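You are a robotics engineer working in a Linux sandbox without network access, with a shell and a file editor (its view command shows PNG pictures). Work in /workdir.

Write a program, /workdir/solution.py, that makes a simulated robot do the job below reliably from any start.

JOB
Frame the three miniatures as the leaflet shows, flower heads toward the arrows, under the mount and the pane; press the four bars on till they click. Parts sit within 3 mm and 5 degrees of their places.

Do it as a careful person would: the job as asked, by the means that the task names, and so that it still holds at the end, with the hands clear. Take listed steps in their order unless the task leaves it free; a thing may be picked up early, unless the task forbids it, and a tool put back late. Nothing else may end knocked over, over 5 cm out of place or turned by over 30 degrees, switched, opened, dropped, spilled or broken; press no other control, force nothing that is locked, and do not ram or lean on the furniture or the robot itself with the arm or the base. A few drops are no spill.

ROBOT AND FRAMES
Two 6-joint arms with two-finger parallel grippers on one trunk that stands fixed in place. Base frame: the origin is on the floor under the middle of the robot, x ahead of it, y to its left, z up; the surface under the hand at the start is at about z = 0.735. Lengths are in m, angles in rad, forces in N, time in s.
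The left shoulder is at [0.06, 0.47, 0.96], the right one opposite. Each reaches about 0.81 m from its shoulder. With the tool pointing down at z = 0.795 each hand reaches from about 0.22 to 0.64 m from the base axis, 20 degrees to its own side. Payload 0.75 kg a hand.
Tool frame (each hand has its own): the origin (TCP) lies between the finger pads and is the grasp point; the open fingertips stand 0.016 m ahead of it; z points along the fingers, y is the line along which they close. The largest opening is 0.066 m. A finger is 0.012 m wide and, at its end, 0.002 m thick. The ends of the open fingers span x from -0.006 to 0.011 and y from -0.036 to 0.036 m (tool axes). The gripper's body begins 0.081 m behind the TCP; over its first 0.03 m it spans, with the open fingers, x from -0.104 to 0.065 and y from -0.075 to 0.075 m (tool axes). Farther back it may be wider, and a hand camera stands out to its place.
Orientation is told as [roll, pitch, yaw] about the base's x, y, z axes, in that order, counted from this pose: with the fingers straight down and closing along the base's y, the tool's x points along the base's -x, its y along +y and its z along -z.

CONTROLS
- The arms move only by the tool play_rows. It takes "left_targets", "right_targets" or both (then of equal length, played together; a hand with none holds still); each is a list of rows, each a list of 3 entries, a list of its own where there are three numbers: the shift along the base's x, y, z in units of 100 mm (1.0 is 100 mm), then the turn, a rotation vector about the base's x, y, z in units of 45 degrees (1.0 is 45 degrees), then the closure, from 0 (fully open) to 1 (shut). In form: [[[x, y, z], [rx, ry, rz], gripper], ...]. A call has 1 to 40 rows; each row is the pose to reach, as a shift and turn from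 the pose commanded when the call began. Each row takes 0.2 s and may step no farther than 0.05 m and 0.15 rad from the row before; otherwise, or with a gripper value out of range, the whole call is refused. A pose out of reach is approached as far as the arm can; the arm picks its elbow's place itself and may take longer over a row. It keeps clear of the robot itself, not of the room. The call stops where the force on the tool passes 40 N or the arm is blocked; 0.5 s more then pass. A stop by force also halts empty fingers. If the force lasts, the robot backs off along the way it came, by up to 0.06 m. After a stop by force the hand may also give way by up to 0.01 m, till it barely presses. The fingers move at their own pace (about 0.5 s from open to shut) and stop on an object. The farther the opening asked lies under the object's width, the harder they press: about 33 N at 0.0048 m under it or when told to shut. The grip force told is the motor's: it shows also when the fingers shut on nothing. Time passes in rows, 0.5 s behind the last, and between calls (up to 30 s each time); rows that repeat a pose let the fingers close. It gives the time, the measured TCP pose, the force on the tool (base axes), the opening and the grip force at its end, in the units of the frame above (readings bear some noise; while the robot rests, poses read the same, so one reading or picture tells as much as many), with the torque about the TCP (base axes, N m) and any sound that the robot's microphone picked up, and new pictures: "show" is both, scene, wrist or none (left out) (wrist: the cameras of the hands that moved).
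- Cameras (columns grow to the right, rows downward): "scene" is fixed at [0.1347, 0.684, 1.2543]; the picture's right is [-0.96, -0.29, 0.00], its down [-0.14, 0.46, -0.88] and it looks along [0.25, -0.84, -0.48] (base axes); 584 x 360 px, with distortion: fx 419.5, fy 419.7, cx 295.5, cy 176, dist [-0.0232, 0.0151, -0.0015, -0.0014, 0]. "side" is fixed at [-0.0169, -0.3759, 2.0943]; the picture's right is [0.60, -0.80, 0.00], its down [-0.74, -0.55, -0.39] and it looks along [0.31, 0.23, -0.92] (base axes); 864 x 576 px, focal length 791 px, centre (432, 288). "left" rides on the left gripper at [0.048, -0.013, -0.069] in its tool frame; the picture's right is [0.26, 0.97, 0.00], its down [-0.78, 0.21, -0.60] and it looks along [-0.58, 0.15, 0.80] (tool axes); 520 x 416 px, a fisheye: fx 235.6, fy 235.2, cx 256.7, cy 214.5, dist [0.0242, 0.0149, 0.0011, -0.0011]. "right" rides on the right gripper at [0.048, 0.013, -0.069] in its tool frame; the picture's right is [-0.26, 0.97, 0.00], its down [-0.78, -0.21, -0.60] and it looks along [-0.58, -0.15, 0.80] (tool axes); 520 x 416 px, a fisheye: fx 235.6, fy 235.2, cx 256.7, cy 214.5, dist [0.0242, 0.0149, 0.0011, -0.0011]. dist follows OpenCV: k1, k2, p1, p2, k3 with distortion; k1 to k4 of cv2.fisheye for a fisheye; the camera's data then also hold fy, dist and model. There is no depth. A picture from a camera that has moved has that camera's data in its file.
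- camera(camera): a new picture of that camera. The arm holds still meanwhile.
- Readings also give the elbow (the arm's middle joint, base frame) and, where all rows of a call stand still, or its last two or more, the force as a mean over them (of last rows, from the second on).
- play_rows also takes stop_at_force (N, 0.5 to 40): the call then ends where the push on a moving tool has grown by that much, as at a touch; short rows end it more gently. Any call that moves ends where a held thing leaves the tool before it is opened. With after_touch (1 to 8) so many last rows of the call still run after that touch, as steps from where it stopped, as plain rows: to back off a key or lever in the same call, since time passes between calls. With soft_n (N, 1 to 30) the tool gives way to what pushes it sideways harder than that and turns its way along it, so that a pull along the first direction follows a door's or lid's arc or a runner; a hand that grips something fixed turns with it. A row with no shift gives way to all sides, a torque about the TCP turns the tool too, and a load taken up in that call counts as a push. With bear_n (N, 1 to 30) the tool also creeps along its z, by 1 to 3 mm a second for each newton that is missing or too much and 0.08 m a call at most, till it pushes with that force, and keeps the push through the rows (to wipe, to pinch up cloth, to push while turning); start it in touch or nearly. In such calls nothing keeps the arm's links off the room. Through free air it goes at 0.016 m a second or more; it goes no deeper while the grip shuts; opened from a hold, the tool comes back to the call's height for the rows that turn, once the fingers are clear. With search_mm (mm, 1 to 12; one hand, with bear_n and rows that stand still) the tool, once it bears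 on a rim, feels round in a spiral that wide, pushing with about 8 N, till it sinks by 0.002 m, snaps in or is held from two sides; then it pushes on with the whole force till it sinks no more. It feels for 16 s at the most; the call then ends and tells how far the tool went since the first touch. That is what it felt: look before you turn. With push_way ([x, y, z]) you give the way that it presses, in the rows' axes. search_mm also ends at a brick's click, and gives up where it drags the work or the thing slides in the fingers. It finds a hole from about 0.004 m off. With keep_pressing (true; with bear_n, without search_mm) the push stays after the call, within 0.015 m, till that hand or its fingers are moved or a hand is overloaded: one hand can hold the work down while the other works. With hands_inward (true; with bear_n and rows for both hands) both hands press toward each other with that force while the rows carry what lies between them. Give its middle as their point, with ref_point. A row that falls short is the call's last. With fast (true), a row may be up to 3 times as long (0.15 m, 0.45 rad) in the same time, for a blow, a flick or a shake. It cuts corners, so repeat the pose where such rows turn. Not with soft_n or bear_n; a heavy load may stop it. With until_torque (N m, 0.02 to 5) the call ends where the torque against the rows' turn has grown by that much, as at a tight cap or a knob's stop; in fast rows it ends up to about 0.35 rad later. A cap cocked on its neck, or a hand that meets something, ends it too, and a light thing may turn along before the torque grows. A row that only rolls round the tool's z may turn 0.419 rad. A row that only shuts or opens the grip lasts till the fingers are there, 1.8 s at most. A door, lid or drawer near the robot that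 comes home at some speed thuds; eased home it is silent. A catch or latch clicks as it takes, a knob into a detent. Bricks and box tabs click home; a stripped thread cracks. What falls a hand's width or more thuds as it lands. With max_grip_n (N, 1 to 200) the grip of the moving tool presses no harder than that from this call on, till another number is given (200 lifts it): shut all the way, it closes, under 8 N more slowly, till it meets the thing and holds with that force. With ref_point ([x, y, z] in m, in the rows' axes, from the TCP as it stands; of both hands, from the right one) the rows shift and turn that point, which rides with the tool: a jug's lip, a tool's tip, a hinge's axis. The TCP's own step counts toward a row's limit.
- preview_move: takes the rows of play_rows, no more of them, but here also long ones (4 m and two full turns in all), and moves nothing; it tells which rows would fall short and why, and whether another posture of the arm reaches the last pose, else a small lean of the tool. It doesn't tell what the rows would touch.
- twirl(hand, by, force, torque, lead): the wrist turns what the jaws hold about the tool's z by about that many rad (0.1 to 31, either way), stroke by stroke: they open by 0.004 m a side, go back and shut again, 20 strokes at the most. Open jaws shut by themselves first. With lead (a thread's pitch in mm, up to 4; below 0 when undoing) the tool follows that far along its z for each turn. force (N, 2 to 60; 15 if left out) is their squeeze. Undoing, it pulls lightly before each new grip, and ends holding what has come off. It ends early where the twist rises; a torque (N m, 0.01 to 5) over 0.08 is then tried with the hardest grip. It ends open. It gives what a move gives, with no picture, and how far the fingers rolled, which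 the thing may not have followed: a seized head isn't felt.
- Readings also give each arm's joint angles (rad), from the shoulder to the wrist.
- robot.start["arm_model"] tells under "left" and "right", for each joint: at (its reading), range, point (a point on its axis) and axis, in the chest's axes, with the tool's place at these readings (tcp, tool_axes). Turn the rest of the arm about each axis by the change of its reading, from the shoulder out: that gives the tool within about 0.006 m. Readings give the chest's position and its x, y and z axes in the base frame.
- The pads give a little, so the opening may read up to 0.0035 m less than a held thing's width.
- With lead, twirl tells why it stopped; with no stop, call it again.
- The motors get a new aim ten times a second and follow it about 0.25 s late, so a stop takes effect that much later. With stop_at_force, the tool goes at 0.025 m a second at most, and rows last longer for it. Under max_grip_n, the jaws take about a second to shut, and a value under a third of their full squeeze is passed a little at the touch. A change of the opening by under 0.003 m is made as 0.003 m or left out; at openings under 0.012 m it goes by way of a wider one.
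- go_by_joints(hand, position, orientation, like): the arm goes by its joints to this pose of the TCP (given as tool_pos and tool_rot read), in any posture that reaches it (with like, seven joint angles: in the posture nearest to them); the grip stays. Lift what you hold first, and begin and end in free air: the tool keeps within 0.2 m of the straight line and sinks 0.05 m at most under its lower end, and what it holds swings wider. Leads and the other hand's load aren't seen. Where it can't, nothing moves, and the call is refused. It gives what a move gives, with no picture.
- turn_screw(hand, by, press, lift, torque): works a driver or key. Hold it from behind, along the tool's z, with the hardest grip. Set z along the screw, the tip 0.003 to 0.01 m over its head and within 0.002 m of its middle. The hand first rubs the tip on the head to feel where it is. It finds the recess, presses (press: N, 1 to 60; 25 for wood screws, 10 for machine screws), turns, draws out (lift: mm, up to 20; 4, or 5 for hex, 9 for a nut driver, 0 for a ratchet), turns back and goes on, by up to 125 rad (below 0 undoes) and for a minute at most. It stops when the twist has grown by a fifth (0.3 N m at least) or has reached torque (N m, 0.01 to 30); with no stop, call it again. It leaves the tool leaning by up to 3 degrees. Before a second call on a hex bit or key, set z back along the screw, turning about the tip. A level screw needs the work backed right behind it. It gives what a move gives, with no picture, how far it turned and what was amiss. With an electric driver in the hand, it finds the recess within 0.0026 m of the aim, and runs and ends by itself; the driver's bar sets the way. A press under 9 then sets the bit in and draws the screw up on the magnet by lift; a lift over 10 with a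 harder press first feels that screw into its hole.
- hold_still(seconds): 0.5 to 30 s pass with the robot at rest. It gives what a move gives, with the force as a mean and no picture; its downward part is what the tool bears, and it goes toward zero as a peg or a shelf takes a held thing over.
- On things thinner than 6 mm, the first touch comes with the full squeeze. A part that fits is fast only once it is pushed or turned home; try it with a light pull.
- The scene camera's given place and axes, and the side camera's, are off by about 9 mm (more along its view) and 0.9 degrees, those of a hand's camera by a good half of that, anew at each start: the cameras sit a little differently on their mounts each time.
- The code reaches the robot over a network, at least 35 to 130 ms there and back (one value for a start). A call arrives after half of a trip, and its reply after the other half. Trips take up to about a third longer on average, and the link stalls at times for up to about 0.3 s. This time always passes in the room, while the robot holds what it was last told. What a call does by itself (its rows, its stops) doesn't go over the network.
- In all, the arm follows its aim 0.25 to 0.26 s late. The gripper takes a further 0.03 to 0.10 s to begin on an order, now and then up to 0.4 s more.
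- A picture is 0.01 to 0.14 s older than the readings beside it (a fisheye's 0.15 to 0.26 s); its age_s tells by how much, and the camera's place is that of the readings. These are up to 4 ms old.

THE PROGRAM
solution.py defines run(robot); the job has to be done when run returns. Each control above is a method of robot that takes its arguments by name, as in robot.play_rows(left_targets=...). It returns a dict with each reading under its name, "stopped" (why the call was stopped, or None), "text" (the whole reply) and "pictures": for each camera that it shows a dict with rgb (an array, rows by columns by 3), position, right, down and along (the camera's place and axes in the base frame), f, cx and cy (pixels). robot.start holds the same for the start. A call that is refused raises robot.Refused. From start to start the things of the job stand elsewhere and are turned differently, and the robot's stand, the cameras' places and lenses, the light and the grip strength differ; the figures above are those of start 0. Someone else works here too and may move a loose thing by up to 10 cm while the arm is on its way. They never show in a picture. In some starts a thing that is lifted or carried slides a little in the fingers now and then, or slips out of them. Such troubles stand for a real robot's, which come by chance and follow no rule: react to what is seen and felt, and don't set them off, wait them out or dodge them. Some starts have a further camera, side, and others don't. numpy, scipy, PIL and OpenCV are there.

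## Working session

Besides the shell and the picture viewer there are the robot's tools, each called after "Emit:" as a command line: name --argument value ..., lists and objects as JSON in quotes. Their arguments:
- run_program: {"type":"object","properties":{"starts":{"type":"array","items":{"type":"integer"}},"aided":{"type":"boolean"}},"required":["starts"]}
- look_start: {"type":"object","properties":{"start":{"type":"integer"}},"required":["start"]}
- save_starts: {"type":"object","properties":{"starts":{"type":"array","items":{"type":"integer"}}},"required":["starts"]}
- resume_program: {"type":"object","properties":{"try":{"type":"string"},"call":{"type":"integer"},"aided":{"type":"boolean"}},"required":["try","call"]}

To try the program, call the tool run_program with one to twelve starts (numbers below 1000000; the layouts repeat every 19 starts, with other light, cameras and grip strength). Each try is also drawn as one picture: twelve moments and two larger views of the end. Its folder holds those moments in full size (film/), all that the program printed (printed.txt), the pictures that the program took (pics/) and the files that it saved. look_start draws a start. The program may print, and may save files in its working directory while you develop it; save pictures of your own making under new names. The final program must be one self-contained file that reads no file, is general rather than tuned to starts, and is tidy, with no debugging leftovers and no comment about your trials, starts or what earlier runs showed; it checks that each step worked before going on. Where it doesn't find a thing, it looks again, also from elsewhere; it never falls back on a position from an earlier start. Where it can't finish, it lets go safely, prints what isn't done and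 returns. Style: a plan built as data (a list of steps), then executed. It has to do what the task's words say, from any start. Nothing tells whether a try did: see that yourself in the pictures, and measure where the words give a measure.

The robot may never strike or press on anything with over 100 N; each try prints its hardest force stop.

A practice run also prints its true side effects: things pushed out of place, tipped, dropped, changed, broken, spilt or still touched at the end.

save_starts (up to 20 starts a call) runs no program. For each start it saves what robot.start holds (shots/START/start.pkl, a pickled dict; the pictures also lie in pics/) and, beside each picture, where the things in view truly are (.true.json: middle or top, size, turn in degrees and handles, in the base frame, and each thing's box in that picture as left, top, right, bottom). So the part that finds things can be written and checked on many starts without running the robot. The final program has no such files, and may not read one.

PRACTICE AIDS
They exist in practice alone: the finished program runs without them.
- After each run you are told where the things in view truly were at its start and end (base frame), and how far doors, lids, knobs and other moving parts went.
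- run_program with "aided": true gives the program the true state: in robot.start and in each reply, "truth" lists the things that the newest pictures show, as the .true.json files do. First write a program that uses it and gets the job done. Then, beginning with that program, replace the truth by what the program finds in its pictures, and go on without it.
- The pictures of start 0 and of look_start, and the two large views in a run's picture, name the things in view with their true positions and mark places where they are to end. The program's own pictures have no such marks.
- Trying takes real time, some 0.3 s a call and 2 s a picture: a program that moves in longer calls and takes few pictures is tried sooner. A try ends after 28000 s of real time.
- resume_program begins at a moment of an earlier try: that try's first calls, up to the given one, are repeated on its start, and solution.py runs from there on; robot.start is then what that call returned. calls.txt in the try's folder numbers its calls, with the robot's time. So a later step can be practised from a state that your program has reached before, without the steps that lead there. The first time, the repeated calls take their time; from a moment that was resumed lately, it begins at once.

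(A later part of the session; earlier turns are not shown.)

```bash
cd /workdir; cat src/e_scene.py src/f_things.py
```

```text
# ---------------------------------------------------------------- what is known about the scene

TABLE = 0.735
TRUNK = trunk_shape()


@dataclass(eq=False)
class Thing:
    """A thing and its pose: in the base frame, or in the frame of the hand or thing that holds it.

    `rest` is its pose when it lies over the base's origin, `slack` how far its height and tilts may differ
    from that, and `turns` the yaws to look for. To be known in a picture, the share `whole` of its edges
    has to be in sight, and the share `sure` of these has to be found. To be followed, `enough` have to be.
    """
    name: str
    shape: Shape
    rest: np.ndarray = None
    slack: tuple = (0.3, 0.1, 0.1)
    turns: tuple = (-180, 0)
    whole: float = 0.8
    sure: float = 0.6
    enough: float = 0.55
    least: float = 3.0
    pose: np.ndarray = None
    holder: object = None
    slot: slice = None
    lost_at: np.ndarray = None
    seated: bool = False

    def now(self):
        return self.holder.now() @ self.pose if self.holder else self.pose

    def error_rates(self):
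        return np.eye(6)

    @property
    def framed(self):
        return isinstance(self.holder, Thing) and not self.holder.shape.plain

    @property
    def sought(self):
        """The shape that is looked for in pictures."""
        return self.shape

    def back_in_place(self):
        """Whether it lies where it was missed."""
        return self.lost_at is not None and norm(gap(self.lost_at, self.now())[:3]) < 8 * MM

    def lying(self, shift_mm, yaw_deg):
        """The covariance of the pose of the thing, lying about a place and a yaw."""
        height, roll, pitch = self.slack
        return spread([shift_mm, shift_mm, height], [roll, pitch, yaw_deg], inv(pose(axes=self.rest[:3, :3])))

    def recognised(self, view, fit, sides):
        """The thing's pose in the camera if it is what its shape was fitted to, otherwise None."""
        past = [view.ends(self.shape, fit.pose, axis)[1] for axis in (X_AXIS, Y_AXIS)]
        alike = (sides[:4] > 0.55).sum() >= 3 if self.shape.plain or self.shape.glassy else sides[4] > 0.72
        return fit.pose if alike and np.max(past) < 1 else None

    def confirmed(self, view, fit):
        """Whether the fit to a close picture bears out that the thing lies where it is thought to."""
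        return fit.crosswise > 0.5


class Scene:
    """A Kalman filter over the things' poses and over the errors of the arms' readings."""

    def __init__(self):
        self.doubt = np.zeros((0, 0))
        self.things, self.hands = [], []

    def enrol(self, doubt):
        self.doubt = block_diag(self.doubt, doubt)
        return slice(len(self.doubt) - len(doubt), len(self.doubt))

    def put(self, thing, at, doubt, holder=None):
        """Sets a thing's pose anew, whatever was known of it before."""
        if thing not in self.things:
            self.things.append(thing)
        thing.pose, thing.holder, thing.slot = at, holder, thing.slot or self.enrol(doubt)
        self.doubt[thing.slot] = self.doubt[:, thing.slot] = 0
        self.loosen(thing, doubt)

    def forget(self, thing):
        self.things = self.besides(thing)

    def loosen(self, thing, doubt):
        self.doubt[thing.slot, thing.slot] += doubt

    def sight(self, hand, thing):
        """A thing's pose in a hand's camera, and the rates of that pose with the filter's values."""
        rates = np.zeros((6, len(self.doubt)))
        at = thing.now()
        for body, sign in ((thing, 1), (hand, -1)):
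            while body:
                rates[:, body.slot] += sign * adjoint(inv(at) @ body.now()) @ body.error_rates()
                body = body.holder
        return inv(hand.camera()) @ at, rates

    def knows(self, *things):
        return all(thing in self.things and (not isinstance(thing.holder, Thing) or self.knows(thing.holder))
                   for thing in things)

    def besides(self, *things):
        return [other for other in self.things if other not in things]

    def hiders(self, hand, thing):
        into = inv(hand.camera())
        return [(other.shape, into @ other.now()) for other in self.besides(thing)
                if not other.shape.glassy and other.shape.plain <= thing.shape.glassy]

    def match(self, hand, view, thing, extra=0, start=None):
        """Fits a thing to a picture. Gives the fit, and a function that takes it into the filter."""
        expected, rates = self.sight(hand, thing)
        doubt = rates @ self.doubt @ rates.T + spread(0.15, 0.1) + extra
        fit = view.fit(thing.sought, expected, doubt, self.hiders(hand, thing), thing.least, start)

        def accept():
            self.loosen(thing, extra)
            gain = self.doubt @ rates.T @ inv(doubt)
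            self.doubt -= gain @ (doubt - inv(inv(doubt) + fit.information)) @ gain.T
            self.doubt = (self.doubt + self.doubt.T) / 2
            self.correct(gain @ six_of(inv(expected) @ fit.pose))
        return fit, accept

    def correct(self, change):
        for thing in self.things:
            thing.pose = thing.pose @ motion(change[thing.slot])
        for hand in self.hands:
            hand.errors += change[hand.slot]
            self.doubt[hand.slot, hand.slot][:6, :6] += np.eye(6) * (0.04 * norm(change[hand.slot][:6])) ** 2

    def track(self, hand, view, thing, leeway=None):
        """Takes a picture of a thing into the filter, with some leeway if that fits better. Gives the fit, if any.

        The pictures of a held thing are all alike, so they count only where they show a change.
        """
        fit, accept = self.match(hand, view, thing)
        if leeway is not None:
            wide, accept_wide = self.match(hand, view, thing, leeway)
            if wide.merit > 1.13 * fit.merit + 1:
                fit, accept = wide, accept_wide
        if fit.found < 10 or fit.share < thing.enough:
            return None
        if thing.holder is not hand:
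            accept()
        elif fit.offset(self.sight(hand, thing)[0]) > 0.35:
            doubt = self.doubt[thing.slot, thing.slot].copy()
            accept()
            self.put(thing, thing.pose, doubt, hand)
        return fit

    def discover(self, hand, view, thing, low, high, masked, frame=None):
        """Searches a picture for a thing that lies on a part of the table, or on the frame. Tells whether it was found."""
        camera, free, fits, thing.holder = hand.camera(), copy.copy(view), [], frame
        rest, into = (flat(0, 0, TABLE + 23 * MM), inv(frame.now())) if frame else (thing.rest, np.eye(4))
        for other in masked:
            if thing not in (other, other.holder) and len(other.shape.points) and other.shape.plain <= thing.shape.plain:
                hull = carry(inv(camera) @ other.now(), other.shape.hull)
                free.clear = free.clear & ~view.lens.covered(hull, 4 * other.shape.plain)
        yaws = np.arange(*np.array(thing.turns) * DEG, min(8 * DEG, 4.5 * MM / thing.shape.size[0]))
        for at in free.scan(thing.sought, camera, rest, yaws, low, high):
            self.put(thing, into @ at, thing.lying(6, 4), frame)
            fit = self.match(hand, view, thing)[0]
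            whole = free.shows(view.project(carry(fit.pose, thing.sought.points))).mean()
            if whole > thing.whole and fit.share > thing.sure:
                fits.append((fit, view.sides(thing.sought, fit.pose, self.hiders(hand, thing))))
        for fit, sides in sorted(fits, key=lambda pair: -pair[0].merit):
            at = thing.recognised(view, fit, sides)
            if at is not None:
                seen = camera @ at
                self.put(thing, into @ flat(*seen[:2, 3], 0, yaw_of(seen)) @ rest, thing.lying(100, 30), frame)
                self.match(hand, view, thing, start=at)[1]()
                return True
        self.forget(thing)
        return False


class Hand:
    """An arm with its camera, and where its tool truly is.

    The errors of its readings are six joint offsets, a shift of the shoulder, and a small rest
    at the tool that changes as the arm moves.
    """
    REST = spread(0.6, 0.25)
    holder = None

    def __init__(self, robot, scene, side):
        self.robot, self.scene, self.side = robot, scene, side
        self.arm = Arm(robot, side)
        self.chain = self.arm.chain
        self.lens = Lens(robot.start["pictures"][side], self.arm.read)
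        self.calibrated = self.lens.calibrate(robot.start["pictures"][side]["rgb"], self.arm.opening)
        self.errors = np.zeros(15)
        self.slot = scene.enrol(block_diag(np.diag((np.r_[20, 8, 8, 30, 35, 55, 3, 3, 3] * 1e-3) ** 2), self.REST))
        self.last_look, self.camera_gap, self.shunned = self.arm.read, np.zeros(3), []
        scene.hands.append(self)

    def now(self):
        tool = self.chain.forward(self.arm.angles + self.errors[:6])[0]
        return pose(self.errors[6:9]) @ tool @ motion(self.errors[9:])

    def camera(self):
        return self.now() @ self.lens.mount

    def error_rates(self):
        tool, rates = self.chain.forward(self.arm.angles + self.errors[:6])
        return np.hstack([np.kron(np.eye(2), tool[:3, :3].T) @ np.hstack([rates, np.eye(6, 3)]), np.eye(6)])

    def angles_for(self, goal, near=None):
        near = self.arm.angles if near is None else near
        goal = pose(-self.errors[6:9]) @ goal @ inv(motion(self.errors[9:]))
        return self.chain.inverse(goal, near + self.errors[:6]) - self.errors[:6]

    def can_take(self, goal, opening):
        """Whether the tool can stand at this pose, with the joints clear of their stops and the hand of the trunk."""
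        angles = self.angles_for(goal, self.chain.posture(goal))
        tool = pose(self.errors[6:9]) @ self.chain.forward(angles + self.errors[:6])[0]
        gripper = carry(self.chain.forward(angles)[0], np.vstack(gripper_points(opening)))
        return (norm(gap(tool, goal)[:3]) < 5 * MM and self.chain.room(angles) > 0.02 and angles[4] > 0.25
                and TRUNK.distance(gripper).min() > 6 * MM)

    def load(self):
        return next((thing for thing in self.scene.things if thing.holder is self), None)

    def bulk(self):
        """Points on the gripper and on what it holds, in the tool's frame."""
        load = self.load()
        return np.vstack([*gripper_points(FULL_OPENING), *([carry(load.pose, load.shape.hull)] if load else [])])

    def picture(self):
        """Takes a picture: anew, and with new readings, if the arm seems to have crept since it was last read."""
        for _ in range(3):
            reply, last_gap = self.robot.camera(camera=self.side), self.camera_gap
            picture = reply["pictures"][self.side]
            self.arm.snaps += "snap" in reply["text"]
            self.camera_gap = gap(self.arm.read @ self.lens.nominal, camera_pose(picture))[:3]
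            if norm(self.camera_gap - last_gap) < 0.5 * MM:
                break
            self.arm.take(self.robot.hold_still(seconds=0.5))
        return self.view_of(picture)

    def view_of(self, picture):
        step = gap(self.last_look, self.arm.read)
        kept = np.exp(-0.01 - norm(step[:3]) / 0.3 - norm(step[3:]) / 1.5)
        rest, doubt = slice(self.slot.stop - 6, self.slot.stop), self.scene.doubt
        self.errors[9:] *= kept
        doubt[rest] *= kept
        doubt[:, rest] *= kept
        doubt[rest, rest] += (1 - kept ** 2) * self.REST
        self.last_look = self.arm.read
        self.calibrated = self.calibrated or self.lens.calibrate(picture["rgb"], self.arm.opening)
        return View(self.lens, picture["rgb"], self.arm.opening)
# ---------------------------------------------------------------- the things of the job

LEANS = np.arange(-20, 36, 5) * DEG
HALF_TURN = flat(0, 0, 0, np.pi)


def opening_for(width):
    return min(width + 12 * MM, FULL_OPENING)


def leaning_grips(holds):
    """The tool's poses in a thing's frame, and how awkward each is.

    Each hold has an awkwardness, a yaw, an offset along the jaws and a height for the fingertips.
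    """
    grips, costs = [], []
    for (cost, yaw, offset, tips), flip, lean in itertools.product(holds, (0, np.pi), LEANS):
        axes = leaning_down(yaw + flip, lean)
        place = carry(flat(0, 0, 0, yaw), [offset, 0, tips + 5 * MM * abs(np.sin(lean))])
        grips.append(pose(place - axes @ FINGERTIPS, axes))
        costs.append(cost + (lean / (20 * DEG if lean > 0 else 10 * DEG)) ** 2)
    return np.array(grips), np.array(costs)


class Leaflet(Thing):
    def hues(self, view, at):
        """For each window of the drawing from above, how much it shows of each flower's hue."""
        inks = [view.ink(at @ pose(window), 5 * MM)[1].mean(0) for window in DRAWN_WINDOWS]
        return np.array(inks) @ np.array(list(FLOWER_HUES.values())).T

    def recognised(self, view, fit, sides):
        index, likeness = view.likenesses(self.shape, fit.pose, ())
        drawn = self.shape.outline @ DARK > 0
        found = (likeness[drawn[index]] > 0.7).sum() / drawn.sum()
        return fit.pose if fit.error < 0.36 and sides[2] > 0.5 and found > 0.7 else None


@dataclass(eq=False)
class Part(Thing):
    """A thing that goes into the frame.

    `seats` are its places there, `rims` the heights above them of what it has to slip past, and `proud` is how
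    far above them it is let go. It is `seated` once it was seen there, and `fast` once it is in for good:
    from then on it counts as a piece of the frame, to which it adds the shape `inlaid`.
    """
    inlaid: Shape = None
    seats: tuple = ()
    rims: tuple = ()
    proud: float = 0.0
    fast: bool = False
    stands = ()
    rolls = (0,)

    def holds(self):
        """Where the jaws may close on it."""
        raise NotImplementedError

    def confirmed(self, view, fit):
        return self.framed or max(view.ends(self.shape, fit.pose, X_AXIS)[1]) < 1

    def misfit(self, target):
        """How far its lower corners lie from a target's: the most sideways, the least and the most in height."""
        offsets = carry(inv(target) @ self.now(), self.shape.corners) - self.shape.corners
        return np.abs(offsets[:, :2]).max(), offsets[:, 2].min(), offsets[:, 2].max()

    def corners_held(self):
        return carry(self.pose, self.shape.corners)

    def rolled(self, grips, roll):
        """Grips turned about the part's length, with the lower fingertip about as high as before."""
        return pose(Z_AXIS * abs(np.sin(roll)) * (self.opening / 2 - 4 * MM), turn(X_AXIS * roll)) @ grips

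    @property
    def width(self):
        return 2 * self.shape.size[1]

    @property
    def opening(self):
        return opening_for(self.width)


class Miniature(Part):
    stands = MINIATURE_STANDS

    def holds(self):
        return [((offset / 8) ** 2, yaw, offset * MM, 1.2 * MM) for yaw in (0, np.pi / 2) for offset in (-6, -3, 0, 3, 6)]

    def recognised(self, view, fit, sides):
        points, ink = view.ink(fit.pose @ pose(self.shape.size * Z_AXIS), 18 * MM)
        heads = {colour: np.maximum(ink @ hue - 0.6 * norm(ink, axis=1), 0) for colour, hue in FLOWER_HUES.items()}
        colour = max(heads, key=lambda colour: heads[colour].sum())
        if sides.min() < 0.6 or not self.name.startswith(colour) or heads[colour].mean() < 0.006:
            return None
        u, v, _ = heads[colour] @ points
        return fit.pose @ flat(0, 0, 0, np.round(np.arctan2(-u, v) / (90 * DEG)) * 90 * DEG)

    def confirmed(self, view, fit):
        if not view.shows(view.project(carry(fit.pose, 0.8 * self.shape.hull))).all():
            return True
        at = self.recognised(view, fit, np.ones(5))
        return at is not None and np.allclose(at, fit.pose)


class Sheet(Part):
    stands = SHEET_STANDS

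    @property
    def sought(self):
        return self.inlaid if self.inlaid and self.seated else self.shape

    def holds(self):
        """The fingertips reach below it: below the pane only so far that it is inside the rim when they meet the mount."""
        deep = [(abs(notch) / 40 + (offset / 8) ** 2, 0, (notch + offset) * MM, -(self.proud or 3 * MM))
                for notch in (-60, 0, 60) for offset in (-6, -3, 0, 3, 6)]
        return deep + [(12 + abs(notch) / 3, 0, notch * MM, 0) for notch in (-60, 0, 60)]


class Bar(Part):
    rolls = np.arange(-15, 16, 5) * DEG

    @property
    def sought(self):
        return self.inlaid if self.framed or isinstance(self.holder, Hand) else self.shape

    def holds(self):
        farthest = 0.7 * self.shape.size[0] - 12 * MM
        return [((offset / (0.6 * self.shape.size[0])) ** 2, 0, offset, 3 * MM)
                for offset in np.linspace(-farthest, farthest, 7)]

    def recognised(self, view, fit, sides):
        flanked = sides[2:4].min() > 0.25 and sides[2:4].max() > 0.85 and sides[4] > 0.78
        return fit.pose if flanked and view.ends(self.sought, fit.pose, X_AXIS) == ([1, 1], [-1, -1]) else None

    def confirmed(self, view, fit):
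        short_of, past = view.ends(self.shape, fit.pose, X_AXIS)
        return self.framed or min(short_of) >= 0 >= max(past)


class Kit:
    """Everything that lies on the table."""

    def __init__(self):
        def lying(height):
            return flat(0, 0, TABLE + height * MM)

        def either_way(*seats):
            return tuple(seat @ flip for seat in seats for flip in (np.eye(4), HALF_TURN))

        self.table = Thing("table", table_shape(), lying(0))
        self.trunk = Thing("trunk", TRUNK, np.eye(4))
        self.frame = Thing("frame", frame_shape(), lying(0), turns=(-150, -30), whole=0.7, sure=0.85, enough=0.65)
        self.leaflet = Leaflet("leaflet", leaflet_shape(), lying(1) @ pose(axes=turn(X_AXIS * 75.5 * DEG)), (1, 1, 0.2),
                               (-105, -75), whole=0.6, sure=0.7)
        self.boards = [Thing(f"{which} board", board_shape(), lying(0), whole=0.7, sure=0.8) for which in ("one", "other")]
        self.miniatures = [Miniature(f"{colour} miniature", miniature_shape(), lying(7), (7, 3, 3), (-135, -45),
                                     whole=0.95, sure=0.85, inlaid=miniature_shape(True), rims=(5.6 * MM,))
                           for colour in FLOWER_HUES]
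        self.mount = Sheet("mount", mount_shape(), lying(9), (7, 3, 2), sure=0.75, enough=0.5,
                           inlaid=mount_shape(True), seats=either_way(flat(0, 0, 19.8 * MM)), rims=(5.2 * MM,))
        self.pane = Sheet("pane", pane_shape(), lying(9), (7, 3, 2), sure=0.5, enough=0.5, least=1.0,
                          seats=either_way(flat(0, 0, 21.8 * MM)), rims=(3.2 * MM,), proud=2 * MM)
        long_seats = either_way(*(flat(0, v * MM, 25 * MM) for v in (37, -37)))
        short_seats = either_way(*(flat(u * MM, 0, 25 * MM, np.pi / 2) for u in (102, -102)))
        self.long_bars = [Bar(f"{which} long bar", bar_shape(112.4), lying(3), (4, 8, 2), enough=0.45, seats=long_seats,
                              inlaid=bar_shape(112.4, True), rims=(6 * MM,), proud=1.5 * MM)
                          for which in ("first", "second")]
        self.short_bars = [Bar(f"{which} short bar", bar_shape(26), lying(3), (4, 8, 8), whole=0.9, enough=0.45,
                               seats=short_seats, inlaid=bar_shape(26, True), rims=(12.6 * MM, 6 * MM), proud=1.5 * MM)
                           for which in ("first", "second")]
        self.front, self.pictures_spot = np.inf, None
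        self.bars = self.long_bars + self.short_bars
        self.parts = [self.mount, *self.miniatures, *self.bars, self.pane]

    def loose_parts(self):
        return [part for part in self.parts if not part.seated]
```

```bash
cd /workdir; cat src/a_geom.py src/b_shapes.py src/g_move.py
```

```text
import copy
import itertools
from contextlib import suppress
from dataclasses import dataclass, replace
from functools import partial
from typing import Callable

import cv2
import numpy as np
from scipy.linalg import block_diag
from scipy.ndimage import gaussian_filter1d
from scipy.spatial import ConvexHull
from scipy.spatial.transform import Rotation

MM = 1e-3
DEG = np.pi / 180
X_AXIS, Y_AXIS, Z_AXIS = np.eye(3)
inv = np.linalg.inv
norm = np.linalg.norm


# ---------------------------------------------------------------- rigid motions

def turn(vector):
    return cv2.Rodrigues(np.asarray(vector, float))[0]


def turn_of(matrix):
    return Rotation.from_matrix(matrix[:3, :3]).as_rotvec()


def pose(place=(0, 0, 0), axes=None):
    matrix = np.eye(4)
    matrix[:3, 3] = place
    if axes is not None:
        matrix[:3, :3] = axes
    return matrix


def flat(x, y, z, yaw=0.0):
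    return pose((x, y, z), turn(Z_AXIS * yaw))


def yaw_of(matrix):
    return np.arctan2(matrix[1, 0], matrix[0, 0])


def wrapped(angle):
    return (angle + np.pi) % (2 * np.pi) - np.pi


def motion(six):
    """The pose made of a shift and a rotation vector."""
    return pose(six[:3], turn(six[3:]))


def six_of(matrix):
    return np.r_[matrix[:3, 3], turn_of(matrix)]


def carry(matrix, points):
    return np.asarray(points) @ matrix[:3, :3].T + matrix[:3, 3]


def carry_all(matrices, points):
    """The points as they lie at each of some poses."""
    return points @ matrices[..., :3, :3].swapaxes(-1, -2) + matrices[..., None, :3, 3]


def lattice(*ranges):
    return np.stack(np.meshgrid(*ranges, indexing="ij"), -1)


def unit(vectors):
    vectors = np.asarray(vectors, float)
    return vectors / np.maximum(norm(vectors, axis=-1, keepdims=True), 1e-12)


def squared_up(axes):
    left, _, right = np.linalg.svd(axes)
    return left @ right


def adjoint(matrix):
    axes = matrix[:3, :3]
    return np.block([[axes, np.cross(matrix[:3, 3], axes.T).T], [np.zeros((3, 3)), axes]])


def spread(shift_mm, turn_deg, about=None):
    """Covariance of a small motion, given along the axes of the pose `about`."""
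    sigma = np.r_[np.ones(3) * shift_mm * MM, np.ones(3) * turn_deg * DEG]
    change = np.eye(6) if about is None else adjoint(about)
    return change @ np.diag(sigma ** 2) @ change.T


def raised(matrix, height):
    return pose(Z_AXIS * height) @ matrix


def gap(start, end):
    """The shift and the rotation vector, both in base axes, from one pose to another."""
    return np.r_[end[:3, 3] - start[:3, 3], turn_of(end[:3, :3] @ start[:3, :3].T)]


def moved(start, step):
    return pose(start[:3, 3] + step[:3], turn(step[3:]) @ start[:3, :3])

# ---------------------------------------------------------------- shapes of the things

BRIGHT = unit([1, 1, 1])
DARK = -BRIGHT
WOODEN = unit([1, 0.2, -1])
GREENER = unit([-1, 0.95, 0])
TINTED = unit([-1, 0.7, 0.3])
GOLDEN = unit([1, 0.8, -0.6])
GILT_END = unit([0.25, 0.5, -1])
UNSEEN = np.zeros(3)
PANE_TINT = np.array([-0.18, -0.1, -0.08], np.float32)
FLOWER_HUES = {"pink": unit([0.4, -0.45, 0.05]), "purple": unit([-0.1, -0.2, 0.3]), "yellow": unit([0.6, 0.3, -0.9])}


class Shape:
    """Edge samples and solid boxes of a rigid thing. Built in mm, kept in m.

    Each sample lies on the rim of a face. It has the colour step onto that face for the case that
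    the rim is an outline, and for the case that the wall below the rim is in sight. `firm` is the
    size of a clear step, in the logarithm of the colours, and the steps are kept divided by it.
    """

    def __init__(self, firm=0.3, glassy=False, plain=False):
        self.samples, self.boxes = [], []
        self.firm, self.glassy, self.plain = firm, glassy, plain

    def edge(self, start, end, outward, outline, crease=None, drop=0.0, step=3.0, face=Z_AXIS):
        start, end = np.array(start, float), np.array(end, float)
        length = norm(end - start)
        trim = min(1.5, length / 4)
        count = max(1, round((length - 2 * trim) / step))
        crease = outline if crease is None else crease
        along = (end - start) / length
        for at in trim + (np.arange(count) + 0.5) * (length - 2 * trim) / count:
            self.samples.append(np.r_[(start + at * along) * MM, along, outward, face, outline / self.firm,
                                      crease / self.firm, drop * MM, length / count * MM])

    def rim(self, u0, u1, v0, v1, z, outline, crease=None, drop=0.0, step=3.0, hole=False, sides="uUvV"):
        """The chosen sides of a level rectangle, or of a rectangular hole."""
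        lines = {"u": ((u0, v0), (u0, v1), -X_AXIS), "U": ((u1, v0), (u1, v1), X_AXIS),
                 "v": ((u0, v0), (u1, v0), -Y_AXIS), "V": ((u0, v1), (u1, v1), Y_AXIS)}
        for side in sides:
            start, end, outward = lines[side]
            self.edge((*start, z), (*end, z), -outward if hole else outward, outline, crease, drop, step)

    def box(self, u0, u1, v0, v1, z0, z1):
        self.boxes.append(np.array([[u0, v0, z0], [u1, v1, z1]]) * MM)

    def done(self):
        self.samples = np.array(self.samples).reshape(-1, 20)
        self.points, self.along, self.outward, self.face, self.outline, self.crease = (
            self.samples[:, k:k + 3] for k in range(0, 18, 3))
        self.drop, self.spacing = self.samples[:, 18], self.samples[:, 19]
        self.boxes = np.array(self.boxes).reshape(-1, 2, 3)
        self.size = np.abs(self.points).max(0, initial=0)
        self.corners = self.size * np.array(list(itertools.product((-1, 1), (-1, 1), (0,))))
        extents = np.vstack([self.points, *self.boxes])
        self.hull = np.array(list(itertools.product(*zip(extents.min(0), extents.max(0)))))
        return self

    def topped(self, other, at):
        """This shape with another one lying squarely on it: less the edges that are then covered."""
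        upper = other.samples.copy()
        upper[:, :12] = (upper[:, :12].reshape(-1, 3) @ at[:3, :3].T).reshape(-1, 12)
        upper[:, :3] += at[:3, 3]
        boxes = np.sort(carry(at, other.boxes), 1)
        beyond = np.maximum(boxes[:, 0] - self.points[:, None], self.points[:, None] - boxes[:, 1])[..., :2]
        covered = (beyond < MM).all(2).any(1) & (self.points[:, 2] < boxes[:, 1, 2].max())
        shape = Shape()
        shape.samples, shape.boxes = np.vstack([self.samples[~covered], upper]), np.vstack([self.boxes, boxes])
        return shape.done()

    def likeness(self, rise, contrast):
        """How well colour steps agree with those of edges: about 1 where they do."""
        if self.glassy:
            off = rise - PANE_TINT
            return 1.4 * np.exp(-(off * off) @ np.full(3, 1 / 0.13 ** 2, np.float32)) * contrast.any(-1)
        contrast = contrast.astype(np.float32)
        return np.tanh(rise @ contrast if contrast.ndim == 1 else (rise * contrast).sum(1))

    def distance(self, points):
        """How far each point lies outside the boxes."""
        beyond = np.maximum(self.boxes[:, 0] - points[:, None], points[:, None] - self.boxes[:, 1])
        return (norm(np.maximum(beyond, 0), axis=2) + np.minimum(beyond.max(2), 0)).min(1, initial=1.0)

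    def hides(self, eye, points, grow):
        """Which points lie behind the boxes (grown by a margin), seen from the eye."""
        way = points - eye
        way = np.where(np.abs(way) < 1e-9, 1e-9, way)[:, None]
        low, high = (self.boxes[:, 0] - grow - eye) / way, (self.boxes[:, 1] + grow - eye) / way
        enter, leave = np.minimum(low, high).max(2), np.maximum(low, high).min(2)
        return ((enter < leave) & (enter < 1) & (leave > 0)).any(1)


def frame_shape(length=112.35, width=47.15, wall=25.0, floor=13.8, spacer=19.4, rebate_u=96.0, rebate_v=31.0,
                pitch=60.0, notch=13.2, pocket=21.9, label=19.9, label_z=14.0, arrow=12.35, base=1.7, tip=16.05):
    """The frame: u runs to the right, v toward the arrows' tips, z up from the table."""
    shape = Shape(firm=0.8)
    shape.box(-length, length, -width, width, 0, floor)
    middles = (-pitch, 0, pitch)
    cuts = [-length] + [middle + side * notch for middle in middles for side in (-1, 1)] + [length]
    for side, outer, inner in ((-1, "v", "V"), (1, "V", "v")):
        v0, v1 = sorted((side * rebate_v, side * width))
        for u0, u1 in zip(cuts[::2], cuts[1::2]):
            shape.box(u0, u1, v0, v1, floor, wall)
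            shape.rim(u0, u1, v0, v1, wall, DARK, BRIGHT, wall, sides=outer)
            shape.rim(max(u0, -rebate_u), min(u1, rebate_u), v0, v1, wall, DARK, BRIGHT, wall - spacer, sides=inner)
            shape.rim(u0, u1, v0, v1, wall, UNSEEN, BRIGHT, wall - floor,
                      sides="u" * (u0 > -length) + "U" * (u1 < length))
        v0, v1 = sorted((side * pocket, side * rebate_v))
        for middle in middles:
            shape.rim(middle - notch, middle + notch, -width, width, floor, DARK, BRIGHT, floor, sides=outer)
            for way, free in ((-1, "U"), (1, "u")):
                u0, u1 = sorted((middle + way * notch, middle + way * pocket))
                shape.box(u0, u1, v0, v1, floor, spacer)
                shape.rim(u0, u1, v0, v1, spacer, BRIGHT, BRIGHT, spacer - floor, sides=free)
                shape.rim(u0, u1, v0, v1, spacer, UNSEEN, BRIGHT, spacer - floor, sides=inner)
    for side, outer, inner in ((-1, "u", "U"), (1, "U", "u")):
        u0, u1 = sorted((side * rebate_u, side * length))
        shape.box(u0, u1, -rebate_v, rebate_v, floor, wall)
        shape.rim(u0, u1, -width, width, wall, DARK, BRIGHT, wall, sides=outer)
        shape.rim(u0, u1, -rebate_v, rebate_v, wall, DARK, BRIGHT, wall - spacer, sides=inner)
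    cuts = [-rebate_u] + [middle + side * pocket for middle in middles for side in (-1, 1)] + [rebate_u]
    for u0, u1 in zip(cuts[::2], cuts[1::2]):
        shape.box(u0, u1, -rebate_v, rebate_v, floor, spacer)
        shape.rim(u0, u1, -pocket, pocket, spacer, UNSEEN, BRIGHT, spacer - floor,
                  sides="u" * (u0 > -rebate_u) + "U" * (u1 < rebate_u))
    for middle in middles:
        shape.rim(middle - label, middle + label, -label, label, label_z, BRIGHT)
        corners = np.array([(middle - arrow, base, label_z), (middle + arrow, base, label_z), (middle, tip, label_z)])
        for start, end in zip(corners, np.roll(corners, -1, 0)):
            shape.edge(start, end, unit(np.cross(end - start, Z_AXIS)), DARK, step=2)
    for u, v in itertools.product((-1, 1), repeat=2):
        for pin_u, pin_v in ((85 * u, 37 * v), (102 * u, 15 * v)):
            shape.box(pin_u - 3, pin_u + 3, pin_v - 3, pin_v + 3, wall, wall + 6)
    return shape.done()


def table_shape():
    shape = Shape(plain=True)
    shape.box(0, 1000, -1000, 1000, -20, 0)
    return shape.done()


def trunk_shape():
    """The robot's own platform and the columns of its arms, in the base frame."""
    shape = Shape(plain=True)
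    shape.box(0, 176, -800, 800, 0, 817)
    for side in (-470, 470):
        shape.box(0, 167, side - 112, side + 112, 0, 1100)
    return shape.done()


def board_shape(u=140.0, v=125.0, top=6.0, stands=False):
    """A board, bare or with the stands for the miniatures (toward -v) and the rails for the sheets."""
    shape = Shape(firm=0.25, plain=True)
    shape.box(-u, u, -v, v, 0, top)
    shape.rim(-u, u, -v, v, top, WOODEN, WOODEN, top, step=6)
    if stands:
        for middle in (-80, 0, 80):
            shape.box(middle - 12, middle + 12, -98, -72, top, 11)
        for rail_u, rail_v in itertools.product((-60, 60), (0, 90)):
            shape.box(rail_u - 3, rail_u + 3, rail_v - 25, rail_v + 25, top, 14)
    return shape.done()


MINIATURE_STANDS = [flat(u * MM, -85 * MM, 11 * MM, yaw) for u in (-80, 0, 80) for yaw in np.arange(8) * 45 * DEG]
SHEET_STANDS = [flat(u * MM, v * MM, z * MM, yaw) for v, z, shift in ((-85, 11, 40), (0, 14, 25), (90, 14, 25))
                for u in (-shift, 0, shift) for yaw in (0, np.pi)]
DRAWN_WINDOWS = np.array([(u, 66.5, 0) for u in (125.5, 151.5, 177.5)]) * MM


def leaflet_shape(u=210.0, v=305.0):
    """The leaflet's sheet with its drawing from above: u runs to the right and v up from the middle of its foot."""
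    shape = Shape()
    shape.box(-u, u, 0, v, -60, 0)
    shape.rim(-u, u, 2, v / 2, 0, BRIGHT, step=6, sides="uUv")
    shape.rim(105.6, 197, 46.8, 86.2, 0, DARK)
    return shape.done()


def miniature_shape(inlaid=False, half=21.0, top=6.0):
    """A miniature on its own, or in its pocket, where it is too loose to tell the frame's place."""
    shape = Shape()
    shape.box(-half, half, -half, half, 0, top)
    if not inlaid:
        shape.rim(-half, half, -half, half, top, BRIGHT, BRIGHT, step=1.5)
    return shape.done()


def mount_shape(inlaid=False, u=95.0, v=30.0, top=2.0, window=19.0, pitch=60.0):
    """The mount before any ground, or inlaid, when its windows show the white miniatures."""
    shape = Shape(firm=0.4 if inlaid else 0.2)
    if not inlaid:
        shape.rim(-u, u, -v, v, top, GREENER, BRIGHT, top)
    for middle in (-pitch, 0, pitch):
        for rim in ((top, DARK, UNSEEN), (0, UNSEEN, DARK)) if inlaid else ((top, GREENER, BRIGHT, top),):
            shape.rim(middle - window, middle + window, -window, window, *rim, hole=True, step=2)
    cuts = [-u] + [middle + side * window for middle in (-pitch, 0, pitch) for side in (-1, 1)]
    for u0, u1 in zip(cuts[::2], cuts[1::2] + [u]):
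        shape.box(u0, u1, -window, window, 0, top)
    shape.box(-u, u, -v, -window, 0, top)
    shape.box(-u, u, window, v, 0, top)
    return shape.done()


def pane_shape(u=95.0, v=30.0, top=2.0):
    shape = Shape(glassy=True)
    shape.box(-u, u, -v, v, 0, top)
    shape.rim(-u, u, -v, v, top, TINTED, UNSEEN, step=2)
    shape.rim(-u, u, -v, v, 0, UNSEEN, TINTED, step=2)
    return shape.done()


def bar_shape(u, inlaid=False, v=10.2, body=12.6, top=13.2, gold=6.4):
    """A bar before a light ground, or before the frame, where only its gilt strip stands out."""
    shape, step = Shape(firm=0.55), 3 if u > 50 else 2
    shape.box(-u, u, -v, v, 0, body)
    shape.rim(-u, u, -gold, gold, top, GOLDEN, sides="vV", step=step)
    shape.rim(-u, u, -gold, gold, top, GILT_END, sides="uU", step=1.5)
    if not inlaid:
        shape.rim(-u, u, -v, v, 0, UNSEEN, DARK, sides="vV", step=step)
        shape.rim(-u, u, -v, v, 0, UNSEEN, DARK, sides="uU", step=1.5)
        shape.rim(-u, u, -v, v, body, DARK, BRIGHT, body, sides="vV", step=step)
    return shape.done()


FINGERTIPS = np.array([3.8, 0.0, 16.0]) * MM
FINGER_SOLIDS = [np.array(corners) * MM for corners in (
    [(8.9, 0.2, 16), (-1.3, 0, 16), (18.4, 25.7, -36), (18.4, 5.2, -36), (-37.6, 10, -84), (-37.6, 28, -84)],
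    [(x, y, z) for x, z in ((26.7, -45.2), (21.3, -39.9), (14, -39.9), (26.7, -52.7), (-37.6, -84)) for y in (8.2, 28)],
    [(x, y, z) for x, z in ((18, -49), (26, -81), (-37, -81)) for y in (12, 28)])]
PALM_SOLID = np.array(list(itertools.product((-60, 40), (-75, 75), (-78.3, -120)))) * MM


def fingers_shape(opening):
    """The outlines of both fingers as the hand's camera sees them, in the tool's frame."""
    shape = Shape()
    facing = unit([0.5, 0, -0.8])
    for side in (-1, 1):
        near, far, back, belly = (np.array([x, side * (opening / MM / 2 + y), z]) for x, y, z in (
            (8.9, 0.2, 16), (-1.3, 0, 16), (14.9, 16.3, -16.8), (-19.8, 5.1, -35)))
        shape.edge(near, back, unit([0.3, side, 0.4]), DARK, step=1.7, face=facing)
        shape.edge(far, belly, unit([-0.3, -side, 0]), DARK, step=1.7, face=facing)
        shape.edge(near, far, -side * Y_AXIS, DARK, step=1.5, face=facing)
    return shape.done()


def gripper_points(opening):
    """Points on the fingers, then points on the camera, the gripper's body and the wrist (tool's frame)."""
    fingers = [(x, side * (opening / MM / 2 + y), 16 - up)
               for up in (0, 3, 6, 9, 12, 16, 22, 30, 40, 52) for side in (-1, 1)
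               for x in np.linspace(-1.3 - 0.36 * up, 8.9 + 0.18 * up, 3) for y in (0.1 * up, 2 + 0.46 * up)]
    body = [*itertools.product((30, 68), (-33, 0, 33), (-55, -81)),
            *itertools.product((-104, -50, 0, 65), (-75, -25, 25, 75), (-81,)),
            *itertools.product((-104, 65), (-75, 75), (-130,)), *itertools.product((-50, 50), (-50, 50), (-230,))]
    return np.array(fingers) * MM, np.array(body) * MM
# ---------------------------------------------------------------- paths

CRUISE = TABLE + 0.07
LONGEST_REACH = 0.587


def distances(points, things, farthest=0.03):
    """How far each point lies from the nearest of the things, up to a limit."""
    least = np.full(points.shape[:-1], farthest)
    for thing in things:
        local = carry(inv(thing.now()), points)
        near = ((local > thing.shape.hull[0] - farthest) & (local < thing.shape.hull[-1] + farthest)).all(-1)
        least[near] = np.minimum(least[near], thing.shape.distance(local[near]))
    return least


def joint_path(hand, tools, angles):
    path = [angles]
    for tool in tools:
        path.append(hand.angles_for(tool, path[-1]))
    return path[1:]


def line(start, goal, step=0.02):
    way = gap(start, goal)
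    count = max(2, int(max(norm(way[:3]) / step, norm(way[3:]) / 0.12)) + 1)
    return [moved(start, way * k / count) for k in range(1, count + 1)]


def arc(chain, start, goal, bulge, long_way):
    """Poses along an arc round the shoulder that bulges along x, with the hand spinning the short or the long way."""
    ends = []
    for tool in (start, goal):
        wrist = chain.wrist(tool) - chain.shoulder
        ends.append(np.array([np.hypot(*wrist[:2]), np.arctan2(wrist[1], wrist[0]), wrist[2], heading(tool)]))
    leans = [turn(-Z_AXIS * heading(tool)) @ tool[:3, :3] for tool in (start, goal)]
    lean = turn_of(leans[1] @ leans[0].T)
    way = ends[1] - ends[0]
    way[3] = wrapped(way[3]) - long_way * np.copysign(2 * np.pi, wrapped(way[3]))
    length = norm(way[:3] * [1, 0.6, 1]) + 3 * abs(bulge)
    count = int(max(length / 0.04, np.hypot(way[3], norm(lean)) / 0.13)) + 2
    tools = []
    for share in np.arange(1, count + 1) / count:
        radius, bearing, height, yaw = ends[0] + share * way
        axes = turn(Z_AXIS * yaw) @ turn(lean * share) @ leans[0]
        ahead = radius * np.cos(bearing) + bulge * np.sin(np.pi * share) ** 0.6
        wrist = chain.shoulder + [ahead, radius * np.sin(bearing), height]
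        tools.append(pose(wrist + chain.hand_length * axes[:, 2], axes))
    return np.array(tools)


def flight(hand, goal):
    """The joint path up, over and down to a pose that keeps clearest of the things. None if there is none."""
    start, bulk, obstacles = hand.now(), hand.bulk(), hand.scene.besides(hand.load())
    over = [raised(tool, max(0, CRUISE - carry(tool, bulk)[:, 2].min())) for tool in (start, goal)]
    rise = line(start, over[0]) if over[0][2, 3] > start[2, 3] + 2 * MM else []
    fall = line(over[1], goal) if over[1][2, 3] > goal[2, 3] + 2 * MM else []
    options = []
    for bulge, long_way in itertools.product((0, -0.04, 0.04, -0.09, 0.09, -0.15), (False, True)):
        tools = arc(hand.chain, *over, bulge, long_way)
        room = distances(carry_all(tools, bulk), obstacles).min(1)
        reach = norm(hand.chain.wrist(tools) - hand.chain.shoulder, axis=1)
        if room.min() > min(0.004, room[0] - MM, room[-1] - MM) and reach.max() < LONGEST_REACH + 0.012:
            options.append((len(tools) + (np.maximum(0.025 - room, 0) ** 2).sum() / 0.005 ** 2, tools))
    for _, tools in sorted(options, key=lambda option: option[0]):
        path = joint_path(hand, [*rise, *tools, *fall], hand.arm.angles)
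        if all(hand.chain.room(angles) > 0 for angles in path[len(rise):]):
            return path
    return None
```

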